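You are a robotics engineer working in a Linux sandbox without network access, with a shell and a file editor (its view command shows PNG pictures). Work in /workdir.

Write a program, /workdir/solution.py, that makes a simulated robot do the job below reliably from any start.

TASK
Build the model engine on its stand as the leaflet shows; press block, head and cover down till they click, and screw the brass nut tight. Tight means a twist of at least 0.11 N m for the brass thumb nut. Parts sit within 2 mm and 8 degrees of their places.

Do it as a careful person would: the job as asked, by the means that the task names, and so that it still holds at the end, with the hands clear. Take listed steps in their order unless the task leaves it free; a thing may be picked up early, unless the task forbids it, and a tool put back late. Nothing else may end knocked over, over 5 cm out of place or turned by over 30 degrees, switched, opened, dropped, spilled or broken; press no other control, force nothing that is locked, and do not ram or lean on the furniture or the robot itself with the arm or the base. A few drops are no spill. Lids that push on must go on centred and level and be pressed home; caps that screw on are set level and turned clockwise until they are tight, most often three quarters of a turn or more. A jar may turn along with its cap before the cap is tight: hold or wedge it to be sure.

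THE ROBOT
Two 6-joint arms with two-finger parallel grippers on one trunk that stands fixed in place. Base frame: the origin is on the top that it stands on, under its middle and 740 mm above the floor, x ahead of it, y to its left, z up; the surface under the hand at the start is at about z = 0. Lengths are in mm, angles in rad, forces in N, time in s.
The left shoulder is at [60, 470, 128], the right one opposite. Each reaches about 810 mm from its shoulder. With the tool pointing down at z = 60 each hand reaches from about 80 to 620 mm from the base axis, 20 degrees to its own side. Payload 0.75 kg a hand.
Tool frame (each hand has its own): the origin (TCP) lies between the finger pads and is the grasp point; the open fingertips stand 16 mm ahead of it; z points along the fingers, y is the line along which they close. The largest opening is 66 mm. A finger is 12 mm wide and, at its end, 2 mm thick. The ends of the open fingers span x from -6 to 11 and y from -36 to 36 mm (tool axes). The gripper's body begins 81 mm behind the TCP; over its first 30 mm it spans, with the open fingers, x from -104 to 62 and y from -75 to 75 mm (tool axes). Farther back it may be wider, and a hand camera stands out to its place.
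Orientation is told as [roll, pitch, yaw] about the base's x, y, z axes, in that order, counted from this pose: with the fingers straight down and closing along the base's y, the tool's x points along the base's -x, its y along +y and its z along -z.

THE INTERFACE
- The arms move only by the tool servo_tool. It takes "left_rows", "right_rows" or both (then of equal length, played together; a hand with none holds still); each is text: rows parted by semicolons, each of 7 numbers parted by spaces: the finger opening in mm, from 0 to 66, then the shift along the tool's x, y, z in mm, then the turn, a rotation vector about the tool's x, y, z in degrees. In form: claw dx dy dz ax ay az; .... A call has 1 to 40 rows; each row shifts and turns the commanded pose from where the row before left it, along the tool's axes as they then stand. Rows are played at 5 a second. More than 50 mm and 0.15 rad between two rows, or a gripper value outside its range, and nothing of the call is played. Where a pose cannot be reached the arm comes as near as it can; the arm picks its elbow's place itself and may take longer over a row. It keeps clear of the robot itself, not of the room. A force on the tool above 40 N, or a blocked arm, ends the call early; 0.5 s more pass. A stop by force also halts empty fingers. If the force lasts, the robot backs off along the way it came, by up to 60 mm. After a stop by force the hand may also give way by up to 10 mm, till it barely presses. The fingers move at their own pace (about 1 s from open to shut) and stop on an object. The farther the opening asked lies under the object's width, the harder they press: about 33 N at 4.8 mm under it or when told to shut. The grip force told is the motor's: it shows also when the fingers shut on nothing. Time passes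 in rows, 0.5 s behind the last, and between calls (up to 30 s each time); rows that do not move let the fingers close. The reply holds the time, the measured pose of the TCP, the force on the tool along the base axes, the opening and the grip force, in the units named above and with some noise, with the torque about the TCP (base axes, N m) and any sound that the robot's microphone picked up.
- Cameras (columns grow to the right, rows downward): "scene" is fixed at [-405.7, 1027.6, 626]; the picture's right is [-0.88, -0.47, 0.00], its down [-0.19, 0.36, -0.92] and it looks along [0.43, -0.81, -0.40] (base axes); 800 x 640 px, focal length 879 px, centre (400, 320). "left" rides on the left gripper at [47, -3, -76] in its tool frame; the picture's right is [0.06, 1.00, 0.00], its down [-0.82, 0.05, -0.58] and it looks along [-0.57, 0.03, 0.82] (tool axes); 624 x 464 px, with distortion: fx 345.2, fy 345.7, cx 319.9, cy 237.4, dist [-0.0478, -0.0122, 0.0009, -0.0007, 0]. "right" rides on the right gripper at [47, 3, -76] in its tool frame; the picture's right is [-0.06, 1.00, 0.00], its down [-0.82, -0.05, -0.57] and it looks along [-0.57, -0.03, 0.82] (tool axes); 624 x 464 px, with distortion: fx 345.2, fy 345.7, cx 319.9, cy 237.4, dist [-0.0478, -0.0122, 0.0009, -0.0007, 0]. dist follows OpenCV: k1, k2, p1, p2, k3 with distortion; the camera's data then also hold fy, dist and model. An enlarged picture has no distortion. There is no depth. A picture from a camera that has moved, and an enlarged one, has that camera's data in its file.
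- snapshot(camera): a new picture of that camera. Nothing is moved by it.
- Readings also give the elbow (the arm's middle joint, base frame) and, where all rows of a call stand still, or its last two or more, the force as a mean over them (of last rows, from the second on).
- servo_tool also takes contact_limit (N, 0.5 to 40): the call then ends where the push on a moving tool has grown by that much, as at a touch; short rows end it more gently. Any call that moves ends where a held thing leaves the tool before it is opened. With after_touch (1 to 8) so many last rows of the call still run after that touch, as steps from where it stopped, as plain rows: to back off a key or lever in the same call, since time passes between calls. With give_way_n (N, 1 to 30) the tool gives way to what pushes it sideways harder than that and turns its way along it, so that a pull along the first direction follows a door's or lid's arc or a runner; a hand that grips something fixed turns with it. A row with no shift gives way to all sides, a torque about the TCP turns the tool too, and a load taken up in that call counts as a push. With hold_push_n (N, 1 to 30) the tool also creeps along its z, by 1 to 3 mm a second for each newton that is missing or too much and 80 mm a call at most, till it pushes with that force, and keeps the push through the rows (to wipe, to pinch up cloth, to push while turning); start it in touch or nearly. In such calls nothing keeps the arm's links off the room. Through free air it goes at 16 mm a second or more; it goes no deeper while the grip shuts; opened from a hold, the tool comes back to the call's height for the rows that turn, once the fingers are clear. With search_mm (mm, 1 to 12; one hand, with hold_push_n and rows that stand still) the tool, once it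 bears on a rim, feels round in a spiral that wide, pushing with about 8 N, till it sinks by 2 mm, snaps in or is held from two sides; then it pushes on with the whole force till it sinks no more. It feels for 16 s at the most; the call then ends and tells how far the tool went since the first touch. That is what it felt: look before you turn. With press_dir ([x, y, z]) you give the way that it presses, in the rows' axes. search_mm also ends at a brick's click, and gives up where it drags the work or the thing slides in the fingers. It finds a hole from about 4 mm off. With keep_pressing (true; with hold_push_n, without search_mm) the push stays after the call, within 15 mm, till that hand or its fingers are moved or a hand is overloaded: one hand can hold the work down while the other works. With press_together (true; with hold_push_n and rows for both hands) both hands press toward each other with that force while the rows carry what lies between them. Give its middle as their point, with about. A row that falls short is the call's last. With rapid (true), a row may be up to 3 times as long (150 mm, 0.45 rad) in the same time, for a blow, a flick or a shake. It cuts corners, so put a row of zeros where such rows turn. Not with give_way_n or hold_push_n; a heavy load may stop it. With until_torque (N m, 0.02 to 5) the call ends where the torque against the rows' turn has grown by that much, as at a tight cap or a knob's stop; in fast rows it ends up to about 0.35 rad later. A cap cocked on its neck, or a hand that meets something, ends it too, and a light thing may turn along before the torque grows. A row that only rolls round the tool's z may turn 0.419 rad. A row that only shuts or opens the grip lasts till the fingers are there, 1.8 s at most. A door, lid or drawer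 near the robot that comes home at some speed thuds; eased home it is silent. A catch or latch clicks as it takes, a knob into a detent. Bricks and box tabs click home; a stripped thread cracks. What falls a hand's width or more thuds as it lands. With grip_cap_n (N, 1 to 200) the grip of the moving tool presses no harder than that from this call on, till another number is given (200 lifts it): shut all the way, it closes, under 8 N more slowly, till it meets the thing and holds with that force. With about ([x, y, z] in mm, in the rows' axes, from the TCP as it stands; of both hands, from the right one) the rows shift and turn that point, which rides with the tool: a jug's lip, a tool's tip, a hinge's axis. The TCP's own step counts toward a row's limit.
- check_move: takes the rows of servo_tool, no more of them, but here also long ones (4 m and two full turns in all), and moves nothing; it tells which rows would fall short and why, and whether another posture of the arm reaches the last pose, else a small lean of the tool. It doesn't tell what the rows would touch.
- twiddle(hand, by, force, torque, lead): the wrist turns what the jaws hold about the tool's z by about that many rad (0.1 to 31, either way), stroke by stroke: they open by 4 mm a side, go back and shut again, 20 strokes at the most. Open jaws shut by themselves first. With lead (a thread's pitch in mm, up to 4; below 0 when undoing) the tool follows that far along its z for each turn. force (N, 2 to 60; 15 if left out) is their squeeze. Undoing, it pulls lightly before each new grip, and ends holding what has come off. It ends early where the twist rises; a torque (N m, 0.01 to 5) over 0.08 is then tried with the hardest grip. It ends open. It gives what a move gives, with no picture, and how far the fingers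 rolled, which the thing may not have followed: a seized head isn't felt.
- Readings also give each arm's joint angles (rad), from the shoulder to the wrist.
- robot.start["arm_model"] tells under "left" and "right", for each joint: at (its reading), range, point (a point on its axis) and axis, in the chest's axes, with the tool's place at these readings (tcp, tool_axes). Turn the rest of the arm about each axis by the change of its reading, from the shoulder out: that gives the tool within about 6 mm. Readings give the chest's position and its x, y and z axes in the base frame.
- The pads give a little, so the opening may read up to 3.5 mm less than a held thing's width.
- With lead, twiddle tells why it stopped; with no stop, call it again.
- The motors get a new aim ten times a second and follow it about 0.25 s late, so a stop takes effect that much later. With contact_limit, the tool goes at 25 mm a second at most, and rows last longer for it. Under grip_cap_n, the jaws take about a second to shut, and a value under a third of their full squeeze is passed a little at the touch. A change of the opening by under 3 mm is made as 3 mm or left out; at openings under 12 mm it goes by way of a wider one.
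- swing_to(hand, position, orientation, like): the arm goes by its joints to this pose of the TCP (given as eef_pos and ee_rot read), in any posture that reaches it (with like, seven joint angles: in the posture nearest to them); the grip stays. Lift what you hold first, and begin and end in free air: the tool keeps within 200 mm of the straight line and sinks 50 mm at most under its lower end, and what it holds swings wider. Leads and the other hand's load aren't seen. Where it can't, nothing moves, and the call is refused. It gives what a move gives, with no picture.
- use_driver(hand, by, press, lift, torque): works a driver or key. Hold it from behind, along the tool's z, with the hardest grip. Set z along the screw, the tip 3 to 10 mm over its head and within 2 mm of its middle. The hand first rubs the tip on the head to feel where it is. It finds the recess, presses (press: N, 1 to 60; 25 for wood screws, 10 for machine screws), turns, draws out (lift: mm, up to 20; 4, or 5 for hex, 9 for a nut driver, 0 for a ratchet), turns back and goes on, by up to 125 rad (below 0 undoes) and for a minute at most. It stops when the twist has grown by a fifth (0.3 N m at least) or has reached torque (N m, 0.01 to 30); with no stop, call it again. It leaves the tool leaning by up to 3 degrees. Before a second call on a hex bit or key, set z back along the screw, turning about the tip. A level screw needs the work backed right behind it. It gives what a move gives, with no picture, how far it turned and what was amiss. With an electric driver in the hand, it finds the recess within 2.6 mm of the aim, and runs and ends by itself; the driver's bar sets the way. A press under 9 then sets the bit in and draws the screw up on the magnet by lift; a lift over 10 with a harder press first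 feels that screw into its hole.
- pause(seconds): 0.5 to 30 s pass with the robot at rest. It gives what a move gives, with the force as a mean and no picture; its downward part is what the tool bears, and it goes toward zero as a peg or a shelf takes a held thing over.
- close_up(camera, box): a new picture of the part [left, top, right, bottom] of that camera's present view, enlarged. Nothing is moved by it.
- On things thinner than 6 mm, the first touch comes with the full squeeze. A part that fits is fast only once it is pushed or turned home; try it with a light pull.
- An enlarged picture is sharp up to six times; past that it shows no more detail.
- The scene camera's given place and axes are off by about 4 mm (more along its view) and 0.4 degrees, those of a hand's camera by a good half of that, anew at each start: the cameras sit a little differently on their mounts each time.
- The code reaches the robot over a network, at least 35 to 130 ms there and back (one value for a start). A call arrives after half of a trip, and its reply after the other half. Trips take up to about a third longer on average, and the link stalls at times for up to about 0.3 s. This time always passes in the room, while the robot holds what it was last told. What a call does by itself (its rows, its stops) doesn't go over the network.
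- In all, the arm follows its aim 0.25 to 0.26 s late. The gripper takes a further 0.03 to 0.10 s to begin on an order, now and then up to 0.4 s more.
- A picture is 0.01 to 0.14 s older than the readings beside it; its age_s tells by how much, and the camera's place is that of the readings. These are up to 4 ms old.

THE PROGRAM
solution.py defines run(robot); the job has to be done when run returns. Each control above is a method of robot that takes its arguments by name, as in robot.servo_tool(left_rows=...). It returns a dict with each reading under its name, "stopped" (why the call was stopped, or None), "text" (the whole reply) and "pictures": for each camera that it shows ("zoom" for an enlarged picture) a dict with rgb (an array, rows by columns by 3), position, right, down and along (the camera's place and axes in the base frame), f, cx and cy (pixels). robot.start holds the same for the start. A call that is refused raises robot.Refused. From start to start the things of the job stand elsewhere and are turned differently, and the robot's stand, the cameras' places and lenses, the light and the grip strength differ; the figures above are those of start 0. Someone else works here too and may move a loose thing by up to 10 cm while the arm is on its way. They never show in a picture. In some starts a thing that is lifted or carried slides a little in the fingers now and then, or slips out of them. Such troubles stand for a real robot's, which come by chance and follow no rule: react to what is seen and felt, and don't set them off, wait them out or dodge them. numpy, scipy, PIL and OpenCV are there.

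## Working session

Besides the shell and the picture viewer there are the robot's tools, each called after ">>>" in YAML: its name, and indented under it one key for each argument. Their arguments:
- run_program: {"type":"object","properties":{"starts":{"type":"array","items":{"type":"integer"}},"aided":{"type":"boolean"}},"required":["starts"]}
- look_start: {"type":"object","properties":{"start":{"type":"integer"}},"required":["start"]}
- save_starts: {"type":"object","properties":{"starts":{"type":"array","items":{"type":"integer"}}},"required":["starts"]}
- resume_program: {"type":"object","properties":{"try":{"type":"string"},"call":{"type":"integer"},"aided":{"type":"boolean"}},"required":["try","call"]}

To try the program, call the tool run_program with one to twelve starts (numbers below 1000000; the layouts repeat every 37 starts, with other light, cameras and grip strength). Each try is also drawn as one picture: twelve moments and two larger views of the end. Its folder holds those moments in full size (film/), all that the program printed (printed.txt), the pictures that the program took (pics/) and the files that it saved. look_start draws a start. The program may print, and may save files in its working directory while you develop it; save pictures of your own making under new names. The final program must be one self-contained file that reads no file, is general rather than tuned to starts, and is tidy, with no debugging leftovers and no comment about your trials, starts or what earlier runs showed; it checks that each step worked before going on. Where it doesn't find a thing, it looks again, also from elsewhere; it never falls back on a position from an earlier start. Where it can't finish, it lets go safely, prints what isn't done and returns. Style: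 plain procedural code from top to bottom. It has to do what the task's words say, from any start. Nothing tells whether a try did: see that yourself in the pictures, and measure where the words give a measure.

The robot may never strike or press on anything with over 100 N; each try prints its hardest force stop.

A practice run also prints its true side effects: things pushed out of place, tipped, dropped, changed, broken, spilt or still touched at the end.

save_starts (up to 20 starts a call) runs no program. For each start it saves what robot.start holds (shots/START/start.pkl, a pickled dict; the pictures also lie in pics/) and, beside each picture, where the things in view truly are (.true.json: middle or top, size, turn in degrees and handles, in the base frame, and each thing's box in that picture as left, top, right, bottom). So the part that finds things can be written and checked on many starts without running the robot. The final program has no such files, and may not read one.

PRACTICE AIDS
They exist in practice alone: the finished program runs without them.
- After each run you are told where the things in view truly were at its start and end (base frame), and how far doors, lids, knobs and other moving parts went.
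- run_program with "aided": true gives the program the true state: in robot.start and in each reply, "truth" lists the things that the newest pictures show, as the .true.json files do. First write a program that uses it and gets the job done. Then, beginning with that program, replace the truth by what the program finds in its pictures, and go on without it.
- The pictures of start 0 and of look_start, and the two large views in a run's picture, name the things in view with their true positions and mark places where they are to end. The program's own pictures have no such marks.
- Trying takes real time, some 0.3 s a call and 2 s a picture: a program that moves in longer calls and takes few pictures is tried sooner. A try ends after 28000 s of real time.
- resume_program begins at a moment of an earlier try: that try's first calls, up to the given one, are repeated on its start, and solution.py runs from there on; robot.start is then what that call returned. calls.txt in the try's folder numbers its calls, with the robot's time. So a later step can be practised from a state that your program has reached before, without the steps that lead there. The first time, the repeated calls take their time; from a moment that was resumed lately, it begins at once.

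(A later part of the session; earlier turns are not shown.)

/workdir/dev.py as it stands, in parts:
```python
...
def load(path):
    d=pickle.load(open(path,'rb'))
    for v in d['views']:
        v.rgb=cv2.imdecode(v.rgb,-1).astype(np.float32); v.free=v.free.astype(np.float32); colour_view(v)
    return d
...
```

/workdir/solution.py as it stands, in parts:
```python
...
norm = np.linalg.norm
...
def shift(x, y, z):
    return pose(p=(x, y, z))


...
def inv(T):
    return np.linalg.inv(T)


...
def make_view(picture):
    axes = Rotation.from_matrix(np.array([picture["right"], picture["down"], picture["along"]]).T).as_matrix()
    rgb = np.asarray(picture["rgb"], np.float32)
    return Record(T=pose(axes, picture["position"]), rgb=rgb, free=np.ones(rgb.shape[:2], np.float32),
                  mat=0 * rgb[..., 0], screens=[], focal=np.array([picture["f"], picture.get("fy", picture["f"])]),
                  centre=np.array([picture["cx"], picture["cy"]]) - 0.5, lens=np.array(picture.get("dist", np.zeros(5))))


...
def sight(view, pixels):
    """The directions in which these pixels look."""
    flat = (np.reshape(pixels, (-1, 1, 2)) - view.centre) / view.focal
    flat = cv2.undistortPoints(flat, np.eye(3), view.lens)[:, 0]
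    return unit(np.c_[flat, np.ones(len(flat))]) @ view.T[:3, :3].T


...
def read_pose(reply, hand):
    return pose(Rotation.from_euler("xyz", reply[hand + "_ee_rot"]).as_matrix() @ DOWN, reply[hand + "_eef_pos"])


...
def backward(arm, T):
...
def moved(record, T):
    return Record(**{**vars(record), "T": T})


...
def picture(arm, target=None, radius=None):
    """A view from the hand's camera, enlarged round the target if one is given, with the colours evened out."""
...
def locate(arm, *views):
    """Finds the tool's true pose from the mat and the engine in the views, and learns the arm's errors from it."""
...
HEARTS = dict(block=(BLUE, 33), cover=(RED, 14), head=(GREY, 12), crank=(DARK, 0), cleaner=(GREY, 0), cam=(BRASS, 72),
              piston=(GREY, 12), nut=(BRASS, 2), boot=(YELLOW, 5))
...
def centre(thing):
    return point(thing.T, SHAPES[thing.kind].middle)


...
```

```bash
cd /workdir && cat src/40_arm.py; head -5 runs/065_start214/calls.txt | cut -c1-300; sed -n 500,530p runs/065_start214/calls.txt | cut -c1-200; cat runs/065_start214/pics/518_right.json; grep -n "^MAT" src/*.py
```

```text
# ---------------------------------------------------------------------------------------------------------------------
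# The arms: where the motors say the tool is, where it truly is, and what it may touch
# ---------------------------------------------------------------------------------------------------------------------

JOINTS = [0, 1, 3, 4, 5, 6]
FRICTION = np.array([2.3, 13, 6, 2, 3, 2.5]) / 1000  # How far each joint trails its aim.
DROOP = np.array([0, -8, 0, 0, 0, 0]) / 1000  # How far each aim has to lead at rest.
STIFFNESS = np.array([45, 265, 227, 15, 37, 10]) * 1000  # N mm for each rad.
PAD, TIP = np.array([2.5, 0, 10]), np.array([2.5, 0, 15.3])
ROUGH_BASE = pose(rot(Z * np.pi / 2), (0, -290, TABLE))

# What parts the true pose from the told one: the shoulder's pose, the tool's offset, the joints' zeros and their sag,
# and a small drift that holds only near the present posture.
SHOULDER, TOOL, ZEROS, SAG, DRIFT = slice(0, 6), slice(6, 12), slice(12, 16), slice(16, 20), slice(20, 26)
ERROR_DOUBT = np.diag(np.repeat([50, 70, 4, 0.01, 0.07, 4, 0.05, 0.025, 0.01, 0.6, 0.0025],
                                [1, 1, 1, 2, 1, 3, 3, 4, 4, 3, 3]) ** 2)


def read_pose(reply, hand):
    return pose(Rotation.from_euler("xyz", reply[hand + "_ee_rot"]).as_matrix() @ DOWN, reply[hand + "_eef_pos"])


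def make_arm(robot, hand, things):
    model = robot.start["arm_model"][hand]
    _, shoulder, _, elbow, _, wrist, _ = np.array(model["point"], float)
    upper = elbow - shoulder
    low, high = np.array(model["range"])[JOINTS].T
    arm = Record(robot=robot, hand=hand, things=things, held=None, claw=66.0, berth=0.0, gain=np.ones(3),
                 shoulder=shoulder + robot.start["chest position"], upper=norm(upper), fore=norm(wrist - elbow),
                 tool=norm(model["tcp"] - wrist),
                 crook=np.arctan2(upper @ np.cross(model["axis"][1], Z), upper[2]) - model["at"][1],
                 low=np.maximum(low + 0.08, [-2.3, -0.4, 0.45, -2.3, 0.25, -9]),
                 high=np.minimum(high - 0.08, [2.3, 9, 2.8, 2.3, 9, 9]),
                 owed=np.eye(4), bias=DROOP, error=np.zeros(len(ERROR_DOUBT)), doubt=ERROR_DOUBT.copy())
    take_readings(arm, robot.start)
    arm.aim = arm.last_seen = arm.q
    return arm


def take_readings(arm, reply):
    arm.reply, arm.width = reply, reply[arm.hand + "_width"]
    arm.q = backward(arm, shift(*-arm.shoulder) @ read_pose(reply, arm.hand))


def elbow_pose(arm, q):
    upper = rot(Z * q[..., :1]) @ rot(Y * (q[..., 1:2] + arm.crook))
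    return pose(upper @ rot(Y * (q[..., 2:3] - arm.crook)), upper[..., 2] * arm.upper)


def forward(arm, q):
    """The told pose of the tool at these joint angles, counted from the shoulder."""
    wrist = rot(Z * q[..., 3:4]) @ rot(Y * q[..., 4:5]) @ rot(Z * q[..., 5:6])
    return elbow_pose(arm, q) @ pose(wrist, Z * arm.fore + wrist[..., 2] * arm.tool)


def backward(arm, T):
    wrist = T[..., :3, 3] - T[..., :3, 2] * arm.tool
    x, y, z = np.moveaxis(wrist, -1, 0)
    bend = np.arccos(np.clip((x * x + y * y + z * z - arm.upper ** 2 - arm.fore ** 2) / (2 * arm.upper * arm.fore), -1, 1))
    lean = np.arctan2(np.hypot(x, y), z) - np.arctan2(arm.fore * np.sin(bend), arm.upper + arm.fore * np.cos(bend))
    q = np.stack([np.arctan2(y, x), lean - arm.crook, bend + arm.crook], -1)
    W = inv(elbow_pose(arm, q)) @ T
    return np.concatenate([q, np.stack([np.arctan2(W[..., 1, 2], W[..., 0, 2]), angle(W[..., :3, 2], Z),
                                        np.arctan2(W[..., 2, 1], -W[..., 2, 0])], -1)], -1)


def bending(arm, q, error):
    """How far the joints stand from their readings; the sag grows with the tool's lever about each."""
    levers = forward(arm, q[..., None, :] + 1e-3 * np.eye(6)[1:5])[..., 2, 3] - forward(arm, q)[..., 2, 3, None]
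    return (error[..., ZEROS] + error[..., SAG] * levers / 0.3) @ np.eye(6)[1:5]


def mounts(arm, error):
    return nudge(ROUGH_BASE @ shift(*arm.shoulder), error[..., SHOULDER]), nudge(np.eye(4), error[..., TOOL])


def tool_pose(arm, q=None, error=None):
    """Where the tool truly is."""
    q, error = arm.q if q is None else q, arm.error if error is None else error
    shoulder, tool = mounts(arm, error)
    return nudge(shoulder @ forward(arm, q + bending(arm, q, error)) @ tool, error[..., DRIFT])


def posture(arm, T):
    """The joint readings at which the tool truly has this pose."""
    shoulder, tool = mounts(arm, arm.error)
    q = backward(arm, inv(shoulder) @ nudge(T, -arm.error[DRIFT]) @ inv(tool))
    return q - bending(arm, q - bending(arm, q, arm.error), arm.error)


def leeway(arm, q):
    """How far the joints are from their limits and the hand from the arm's foot; negative where it is out of reach."""
    aloof = norm(apply(forward(arm, q), [(0, 0, -60), (-52, 0, -107)]) + 97 * Z, axis=-1) - (188, 165)
    return np.minimum(np.minimum(q - arm.low, arm.high - q).min(-1), (aloof.min(-1) - arm.berth) / 100)


def hand_balls(width):
    """The gripper as rows of centre and radius."""
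    balls = [(0, y, -88, 26) for y in range(-57, 58, 19)] + [(0, 0, z, 42) for z in (-125, -160, -200)]
    balls += [(53, 0, -85, 17), (30, 0, -92, 24), (-48, 0, -108, 30), (-90, -14, -118, 26), (-90, 14, -118, 26)]
    for back in 1.2, 3.5, 6, 9, 13, 18, 24, 31, 40, 50, 62, 76:
        low, _, _, high = finger_corners(width, back)
        radius = (high[1] - low[1]) / 2
        balls += [(x, s * (low[1] + radius), low[2], 1.1 * radius)
                  for s in SIDES for x in np.linspace(low[0] + 0.8 * radius, high[0] - 0.8 * radius, 3)]
    return np.array(balls, float)


def gaps(centres, radii, things, far=30.0):
    """For each thing and each set of balls, the least gap between them."""
    result = np.full((len(things), len(centres)), far)
    for row, thing in zip(result, things):
        form, local = SHAPES[thing.kind], apply(inv(thing.T), centres)
        sets, balls = np.nonzero((abs(local - form.middle) - form.half).max(-1) < radii + far)
        if len(sets):
            np.minimum.at(row, sets, distance(form.solids, local[sets, balls]) - radii[balls])
    return result


def others(things, *but):
    return [thing for thing in things if not any(thing is one for one in but)]


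def body(arm):
    """The arm as things that may hide or hinder."""
    tool = tool_pose(arm)
    fingers = [tool @ shift(2.5, 0, 0) @ turn(Z * half) @ shift(-2.5, arm.width / 2, 0) for half in (0, np.pi)]
    return [*[Record(kind="finger", T=T) for T in fingers], Record(kind="palm", T=tool),
            Record(kind="forearm", T=mounts(arm, arm.error)[0] @ elbow_pose(arm, arm.q))]


def hand_gaps(arm, postures, width, things, far=30.0):
    balls = hand_balls(width)
    forearm = apply(mounts(arm, arm.error)[0] @ elbow_pose(arm, postures), Z * [[120], [180], [240]])
    centres = np.concatenate([apply(tool_pose(arm, postures), balls[:, :3]), forearm], 1)
    return gaps(centres, np.r_[balls[:, 3], 45, 45, 45], things, far)


def clearance(arm, postures):
    """The room round the hand, as it is open and with what it holds, at each posture."""
    things = others(arm.things, arm.held) + body(arm.other)
    room = hand_gaps(arm, postures, max(arm.width, arm.claw), things).min(0)
    if arm.held:
        skin = apply(tool_pose(arm, postures) @ arm.hold, SHAPES[arm.held.kind].skin[:400, :3])
        room = np.minimum(room, gaps(skin, np.full(skin.shape[1], 2.0), things).min(0))
    return room


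# ---------------------------------------------------------------------------------------------------------------------
# Moving
# ---------------------------------------------------------------------------------------------------------------------

class Setback(Exception):
    """A step did not go as meant."""


def strides(poses):
    """The rows needed between each pose and the next."""
    motions = offset(poses[:-1], poses[1:])
    return np.maximum(norm(motions[..., :3], axis=-1) / 42, norm(motions[..., 3:], axis=-1) / 0.13)


def paced(arm, corners, pace, ease=1):
    """Postures along straight lines between the corners, pace rows apart, slower at the ends if eased."""
    dense = np.vstack([np.linspace(a, b, 13) for a, b in zip(corners, corners[1:])])
    along = np.r_[0, np.cumsum(strides(forward(arm, dense)) + 1e-9)]
    count = int(along[-1] / pace) + ease
    speeds = np.minimum(np.minimum(np.arange(1, count + 1), np.arange(count, 0, -1)), ease)
    stops = np.r_[0, np.cumsum(speeds)] * along[-1] / speeds.sum()
    return np.stack([np.interp(stops, along, joint) for joint in dense.T], 1)


def fall_short(arm):
    """The arm has shied from the robot's own body: gives that a wider berth, and commands the pose that it is in."""
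    place, turns, joints = (arm.reply[arm.hand + name] for name in ("_eef_pos", "_ee_rot", "_joint angles"))
    arm.aim, arm.bias, arm.berth = arm.q, DROOP, arm.berth + 6 * (leeway(arm, arm.q) < 0.25)
    take_readings(arm, arm.robot.swing_to(hand=arm.hand, position=place, orientation=turns, like=joints))
    raise Setback(f"the {arm.hand} arm does not reach there")


def row_for(arm, step):
    """One row as text. The robot takes tenths of a mm and hundredths of a degree; the rest is carried to the next row."""
    step = arm.owed @ step
    shifts, turns = step[:3, 3].round(1), np.degrees(rotvec(step[:3, :3])).round(2)
    arm.owed = inv(pose(rot(np.radians(turns)), shifts)) @ step
    return " ".join(f"{number:.2f}" for number in (arm.claw, *shifts, *turns))


def play(arm, aims, **options):
    """Sends the commanded pose through these postures. Tells whether it got through without a stop."""
    poses = forward(arm, np.array(aims))
    rows = [row_for(arm, step) for step in inv(poses[:-1]) @ poses[1:]]
    for first in range(0, len(rows), 40):
        take_readings(arm, arm.robot.servo_tool(**{arm.hand + "_rows": "; ".join(rows[first:first + 40])}, **options))
        arm.aim = aims[:first + 41][-1]
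        if "thud" in arm.reply.get("heard", ""):
            print("Something was heard to fall.")
        if "out of reach" in arm.reply["text"]:
            fall_short(arm)
        if arm.reply["stopped"]:
            for one in arm, arm.other:  # A stop puts the aims of both arms where they are.
                take_readings(one, arm.reply)
                one.aim, one.bias = one.q, DROOP
            break
    thing = arm.held
    if thing:
        thing.T = tool_pose(arm) @ arm.hold
        if arm.width < arm.span - 5 or "left the tool" in (arm.reply["stopped"] or ""):
            arm.held, thing.astray = None, True
            raise Setback(f"the {thing.kind} has slipped from the fingers")
    return not arm.reply["stopped"]


def follow(arm, corners, pace=1.0, free=True, **options):
    """Takes the joints through the corners. Each aim leads by the friction, and by a bias that is learnt in free air."""
    aims, at = [arm.aim], arm.q
    for q in corners:
        moves = abs(q - at) > 0.0005
        aims += [np.where(moves, end + arm.bias + FRICTION * np.sign(q - at), aims[-1]) for end in (at, q)]
        at = np.where(moves, q, at)
    asked = at != arm.q
    through = play(arm, paced(arm, aims, pace, 3 if pace > 0.25 else 2), **options)
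    if free and not through:
        raise Setback(f"the {arm.hand} arm was stopped: {arm.reply['stopped']}")
    if free:
        lesson = (0.5 if pace < 0.3 else 0.3) * asked * np.clip(at - arm.q, -0.03, 0.03)
        arm.bias = np.clip(arm.bias + lesson, -0.04, 0.04)
    return through


def slide(arm, goal, pace=0.4, **options):
    """Moves the tool in a straight line, as far as the arm reaches."""
    here = tool_pose(arm)
    count = 1 + int(5 * strides(np.array([here, goal]))[0])
    corners = posture(arm, nudge(here, np.linspace(0, offset(here, goal), count + 1)[1:]))
    able = np.minimum.accumulate(leeway(arm, corners)) >= min(-0.07, leeway(arm, arm.q))
    return follow(arm, [arm.q, *corners[able]], pace, **options)


def travel(arm, goal, beside=False):
    """Goes to a posture by the quickest clear way. The other arm makes room, unless this one is to work beside it."""
    if not beside and (tool_pose(arm, goal)[0, 3] - tool_pose(arm.other)[0, 3]) * np.sign(arm.shoulder[1]) > -380:
        park(arm.other)
    shares = np.sort(DICE.uniform(-0.4, 1.4, (200, 2, 1)).clip(0, 1), 1)
    lifts = DICE.uniform(0, 1, (200, 2, 3)) @ [[0, -0.7, 0, 0, 0.3, 0], [0, 0, -0.6, 0, 0.3, 0], [0, -0.3, 0.3, 0, 0, 0]]
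    lifts[::3] = DICE.normal((0, -0.5, 0.5, 0, 0, 0), (0.3, 0.2, 0.3, 0.4, 0.4, 0.6), (67, 1, 6))
    vias = arm.q + (goal - arm.q) * shares + lifts * np.linspace(0, 1.1, 200)[:, None, None]
    ways = np.array([[arm.q, *pair, goal] for pair in vias.clip(arm.low, arm.high)])
    ends = np.minimum(clearance(arm, np.array([arm.q, goal])) - 2, 20)
    best = (-7, None)
    for way in ways[np.argsort(strides(forward(arm, ways.swapaxes(0, 1))).sum(0))]:
        path = paced(arm, way, 0.4)
        gone = 2.5 * np.arange(len(path))
        spare = (clearance(arm, path) - np.minimum(np.minimum(ends[0] + gone, ends[1] + gone[::-1]), 24)).min()
        spare = min(spare, 100 * (leeway(arm, path).min() - min(leeway(arm, arm.q), 0)) + 1)
        best = max(best, (spare, way), key=lambda pair: pair[0])
        if spare >= 0:
            break
    if best[1] is None:
        raise Setback(f"there is no clear way for the {arm.hand} arm")
    follow(arm, best[1][1:], 0.8 if arm.held else 1.0)


def park(arm):
    """Takes the arm out of the other's way."""
    goal = np.array([-0.35 * np.sign(arm.shoulder[1]), -0.3, 1.75, 0, 1.55, arm.q[5]])
    if abs(goal - arm.q).max() > 0.1:
        travel(arm, goal, beside=True)


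def trim(arm, goal, spots):
    """How far the spots (tool frame) are from where the goal puts them, and the posture that brings them there.

    The shoulder sticks worst, so it stays still if a slight lean of the tool will do instead.
    """
    spots = np.vstack([spots, np.mean(spots, 0) + 25 * np.eye(3), np.mean(spots, 0) - 25 * np.eye(3)])
    weights = np.array([1, 1, 0.35]) / np.sqrt(len(spots))
    misses = (apply(tool_pose(arm, arm.q + 1e-4 * np.eye(7, 6, -1)), spots) - apply(goal, spots)) * weights
    miss, J = misses[0].ravel(), (misses[1:] - misses[0]).reshape(6, -1).T / 1e-4
    change = -np.linalg.pinv(J * [1, 0, 1, 1, 1, 1]) @ miss
    if norm(miss + J @ change) > 0.22:
        change = -np.linalg.pinv(J) @ miss
    return norm(miss), arm.q + change


def settle(arm, goal, spots, within=0.45):
    """Corrects the tool's pose in small steps, till the spots (tool frame) are where the goal puts them."""
    loads = [arm.reply[arm.hand + "_ft_force"][2]]
    for count in range(10):
        miss, q = trim(arm, goal, spots)
        dbg('  miss %.2f' % miss)
        if miss < within * 1.08 ** count:
            break
        if miss > 15 or leeway(arm, q) < -0.07:
            raise Setback(f"the {arm.hand} arm does not reach that far")
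        follow(arm, [q], 0.2)
        loads.append(arm.reply[arm.hand + "_ft_force"][2])
        if min(loads[-2:]) > 14:
            raise Setback(f"something is under the {arm.hand} hand")


def sweeps(arm, spot):
    """How a spot (tool frame) moves with each joint."""
    return np.diff(point(tool_pose(arm, arm.q + 1e-4 * np.tri(7, 6, -1)), spot), axis=0) / 1e-4


def push(arm, rest, force):
    """Aims beyond the resting aim, so that the fingertips press straight down with this force."""
    return play(arm, paced(arm, [arm.aim, rest - force * sweeps(arm, TIP)[:, 2] / STIFFNESS], 0.1))


def set_claw(arm, width, **options):
    arm.claw = float(np.clip(width, 0, 66))
    for _ in range(4):
        before = arm.width
        play(arm, [arm.aim] * 3, **options)
        if min(abs(arm.width - before), abs(arm.width - arm.claw)) < 0.5:
            break


1 0.1 s snapshot
2 0.5 s snapshot
3 3.1 s servo_tool
4 6.6 s servo_tool
5 6.7 s snapshot
500 776.5 s servo_tool
501 776.6 s snapshot
502 779.6 s servo_tool
503 779.7 s snapshot
504 808.3 s servo_tool
505 808.4 s snapshot
506 808.7 s close_up
507 813.2 s servo_tool
508 813.3 s snapshot
509 813.6 s close_up
510 819.5 s servo_tool
511 819.6 s snapshot
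512 819.8 s close_up
513 827.4 s servo_tool
514 827.5 s snapshot
515 827.8 s close_up
516 831.2 s servo_tool
517 831.4 s snapshot
518 831.6 s close_up
519 838.9 s servo_tool
520 839.0 s snapshot
521 839.3 s close_up
522 846.5 s servo_tool
523 846.6 s snapshot
524 846.9 s close_up
525 851.1 s servo_tool
526 851.2 s snapshot
527 851.5 s close_up
528 870.7 s servo_tool
529 870.8 s snapshot
530 871.0 s close_up
{"position": [38.1, -102.1, 215.5], "right": [0.5687, 0.819, 0.0763], "down": [0.3915, -0.3511, 0.8506], "along": [0.7234, -0.4538, -0.5203], "f": 345.2, "cx": 319.9, "cy": 237.4, "fy": 345.7, "dist": [-0.0478, -0.0122, 0.0009, -0.0007, 0], "model": "radial", "age_s": 0.111}src/20_parts.py:6:MAT = np.array([318.0, 148.0])
src/50_see.py:5:MAT_COLOUR = np.array([66, 96, 78])
```

```bash
cd /workdir && cat > off214.py <<'EOF'
import sys,glob,json,copy
exec(open('solution.py').read())
dbg=lambda *a: OUT.append(a)
OUT=[]
sts=sorted(glob.glob('runs/066_start214/state*.pkl'),key=lambda f:int(f.split('state')[1][:-4]))
A,things=pickle.load(open('runs/066_start214/state681.pkl','rb'))
for a,o in zip(A,A[::-1]): a.other,a.things=o,things
f=open('runs/066_start214/log.pkl','rb'); _,_,start=pickle.load(f)
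mount={}
for h in ('left','right'):
    p=dict(start['pictures'][h]); p['rgb']=np.zeros((464,624,3)); mount[h]=inv(read_pose(start,h))@make_view(p).T
a0,b0=int(sys.argv[1]),int(sys.argv[2])
fs=sorted(glob.glob('runs/065_start214/pics/*.png'),key=lambda f:int(f.split('/')[-1].split('_')[0]))
E=[(a.error.copy(),a.doubt.copy()) for a in A]
for f in fs:
    n,cam=f.split('/')[-1][:-4].split('_'); n=int(n)
    if not a0<=n<=b0 or cam=='scene': continue
    j=json.load(open(f[:-4]+'.json')); j['rgb']=cv2.imread(f)[:,:,::-1]
    if cam!='zoom':
        arm=A[cam=='right']; arm.error,arm.doubt=(x.copy() for x in E[cam=='right'])
        arm.q=backward(arm,shift(*-arm.shoulder)@make_view(j).T@inv(mount[cam])); arm.width=66
        arm.robot=Record(snapshot=lambda camera:{'pictures':{camera:j}})
        v=picture(arm); v.screens=[]; locate(arm,v); print(n,*OUT[-1])
    else:
        z=moved(make_view(j),v.T); ray=sight(z,np.array([[311.5,231.5]]))[0]; eye=v.T[:3,3]
        c=[(t.kind,centre(t)) for t in things if t.kind in HEARTS]
        m=[eye+ray*(p[2]-eye[2])/ray[2]-p for k,p in c]; k=np.argmin(norm(m,axis=1))
        print('   zoom',n,c[k][0],c[k][1],m[k])
EOF
python off214.py 470 600
```

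```text
Traceback (most recent call last):
  File "/workdir/off214.py", line 25, in <module>
    z=moved(make_view(j),v.T); ray=sight(z,np.array([[311.5,231.5]]))[0]; eye=v.T[:3,3]
                         ^
NameError: name 'v' is not defined
```

```bash
cd /workdir && sed -i "s/^    else:/    elif 'v' in globals():/" off214.py && python off214.py 470 600
```

```text
473 locate left False 0.46 378 False [0.64 0.94 0.55 0.34 4.97 3.76] 4.4 6
   zoom 474 piston [ 13.63 -72.14 100.  ] [ 8.15  6.31 -0.  ]
475 locate right True 0.54 609 False [ 1.76  0.73 -0.43  0.82 -0.28  1.89] 3.8 1
   zoom 476 head [ -0.26 -49.62 152.5 ] [-27.8  11.4   0. ]
484 locate left True 0.58 443 False [-0.76  0.86  0.02  1.69  2.61  0.21] 4.7 1
   zoom 485 piston [ 13.63 -72.14 100.  ] [-2.66  5.4   0.  ]
486 locate right True 0.67 742 False [ 1.7   0.28 -1.44  3.37 -1.31  1.77] 9.5 1
   zoom 487 head [ -0.26 -49.62 152.5 ] [-14.46  -9.81   0.  ]
498 locate left True 0.72 1046 False [-0.97 -0.83 -0.72  2.99  1.83  1.14] 2.9 1
   zoom 499 head [ -0.26 -49.62 152.5 ] [-2.04 -4.02  0.  ]
501 locate left True 0.70 856 False [-1.02  1.49 -1.3   3.82 -0.64  1.09] 3.7 1
   zoom 502 head [ -0.26 -49.62 152.5 ] [-4.13  0.87  0.  ]
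504 locate left True 0.74 671 False [-0.59  0.27  0.01  1.95  2.91  0.52] 1.8 1
518 locate right True 0.85 609 False [ 1.72 -0.76 -0.04  1.65  1.45  0.16] 2.9 1
   zoom 519 cam [213.36 -12.01  14.96] [-16.69 -25.03   0.  ]
522 locate right True 0.83 698 False [ 1.68 -0.06  0.2   2.6  -2.53  1.22] 2.5 1
   zoom 523 cam [213.42 -62.    14.76] [-23.25  15.45   0.  ]
525 locate right True 0.87 368 False [ 1.27 -1.22 -0.48 -2.1  -4.91 -0.34] 3.1 1
527 locate right True 0.87 403 False [ 1.59 -1.95 -0.8   1.84 -3.62  1.79] 3.7 1
529 locate right True 0.85 399 False [ 1.44 -1.26 -0.91  1.84 -4.92  1.14] 3.4 1
531 locate right True 0.87 340 False [ 1.1  -1.82 -0.8   1.09 -3.79 -0.39] 3.2 1
533 locate right True 0.96 161 False [ 1.53 -0.77 -0.19  1.14 -5.25  1.52] 2.8 1
535 locate right True 0.74 697 False [ 2.09 -0.24 -0.52  3.09 -1.24  0.11] 3.4 1
538 locate right True 0.85 637 False [ 0.79  1.29  0.21 -0.31 -4.24 -0.72] 3.3 1
540 locate right True 0.82 621 False [ 0.21  0.83 -0.04  2.48 -2.4  -0.62] 1.8 1
542 locate right True 0.74 552 False [-0.33 -0.19 -0.87  6.26 -2.86  1.14] 3.0 1
544 locate right True 0.79 779 False [ 1.81 -1.   -0.75  1.36 -0.38  0.26] 3.1 1
546 locate right True 0.90 502 False [ 1.2  -1.18 -0.52  0.41 -4.78  0.57] 2.9 1
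548 locate right True 0.82 559 False [ 1.33 -0.2   0.82 -2.09 -2.15  0.94] 2.8 1
551 locate right True 0.88 585 False [ 1.63 -0.01  0.   -0.51 -0.12  0.05] 2.7 1
   zoom 552 cam [213.36 -12.01  14.96] [-15.68  10.58   0.  ]
554 locate right True 0.84 667 False [ 1.19 -0.98  0.06  2.22 -1.67  1.88] 2.1 1
   zoom 555 cam [213.36 -12.01  14.96] [-25.54   8.95   0.  ]
557 locate right True 0.74 101 False [ 0.81 -1.11  0.87  2.3  -2.6  -0.3 ] 2.3 1
   zoom 558 cleaner [333.85   0.29   3.43] [ 27.41 -12.09  -0.  ]
560 locate right True 0.93 395 False [ 0.34 -0.85  0.74 -1.63  0.93 -1.76] 2.0 1
   zoom 561 cam [213.42 -62.    14.76] [ 2.42 11.16  0.  ]
563 locate right True 0.72 574 False [ 1.68  0.14  0.14 -0.3   0.95 -0.35] 2.6 1
   zoom 564 cam [213.42 -62.    14.76] [-14.02   6.2    0.  ]
566 locate right True 0.77 565 False [-1.04  0.63  0.32  2.12 -0.04 -0.8 ] 1.8 1
   zoom 567 cam [213.42 -62.    14.76] [-43.4  -21.01   0.  ]
569 locate right True 0.82 613 False [-0.94 -0.49 -0.    3.58 -2.06 -0.44] 2.1 1
   zoom 570 cam [213.42 -62.    14.76] [  4.65 -33.28   0.  ]
573 locate right True 0.82 625 False [-1.94 -1.15 -0.64  1.11  6.41  1.47] 3.2 1
   zoom 574 cam [213.42 -62.    14.76] [ 16.51 -16.46   0.  ]
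576 locate right True 0.78 526 False [-0.94  0.88  0.19  2.13 -0.56  1.66] 1.9 1
   zoom 577 cam [213.42 -62.    14.76] [-55.49   3.73  -0.  ]
579 locate right True 0.79 262 False [-0.93 -0.6   0.84  4.68 -0.68 -1.02] 2.4 1
   zoom 580 cleaner [333.85   0.29   3.43] [ 26.19 -39.68  -0.  ]
582 locate right True 0.88 182 False [ 0.34 -1.18  1.37 -1.58 -0.21 -1.05] 2.6 1
   zoom 583 cleaner [333.85   0.29   3.43] [20.3   1.54 -0.  ]
585 locate right True 0.87 439 False [ 1.48 -1.58 -0.35  0.46 -3.99 -0.37] 2.9 1
587 locate right True 0.88 366 False [ 1.33 -0.62 -0.36  1.78 -5.25 -1.09] 3.0 1
590 locate right True 0.88 409 False [ 1.55 -0.35 -0.24  1.33 -5.72  1.17] 3.4 1
592 locate right True 0.82 583 False [ 1.64  0.25 -0.4  -1.63 -4.45  1.  ] 3.7 1
594 locate right True 0.90 532 False [ 1.08  0.91  0.07  2.52 -2.45 -0.49] 2.4 1
596 locate right True 0.75 681 False [-0.44 -0.27 -0.38  2.98 -0.92 -0.59] 1.4 1
598 locate right True 0.75 432 False [-0.86 -0.16  0.52  3.74 -2.96  0.6 ] 2.2 1
   zoom 599 cam [213.42 -62.    14.76] [14.67 21.58  0.  ]
```

```bash
cd /workdir && cat > rz.py <<'EOF'
import sys,glob,cv2,numpy as np
d,a,b,side=sys.argv[1],int(sys.argv[2]),int(sys.argv[3]),sys.argv[4]
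fs=sorted(glob.glob(f'runs/{d}/pics/*.png'),key=lambda f:int(f.split('/')[-1].split('_')[0]))
A=[]
for f,g in zip(fs,fs[1:]):
    n=int(f.split('/')[-1].split('_')[0])
    if a<=n<=b and side in f and 'zoom' in g:
        for h in f,g:
            im=cv2.resize(cv2.imread(h),(208,155),interpolation=cv2.INTER_AREA); cv2.putText(im,h.split('/')[-1][:-4],(5,15),0,0.5,(0,255,255),1)
            if h==g: cv2.drawMarker(im,(104,77),(255,0,255),0,14,1)
            A.append(im)
while len(A)%8: A.append(0*A[0])
cv2.imwrite('v/a.png',np.vstack([np.hstack(A[k:k+8]) for k in range(0,len(A),8)]))
EOF
python rz.py 065_start214 0 524 right
```

```text
(no output)
```

View /workdir/v/a.png

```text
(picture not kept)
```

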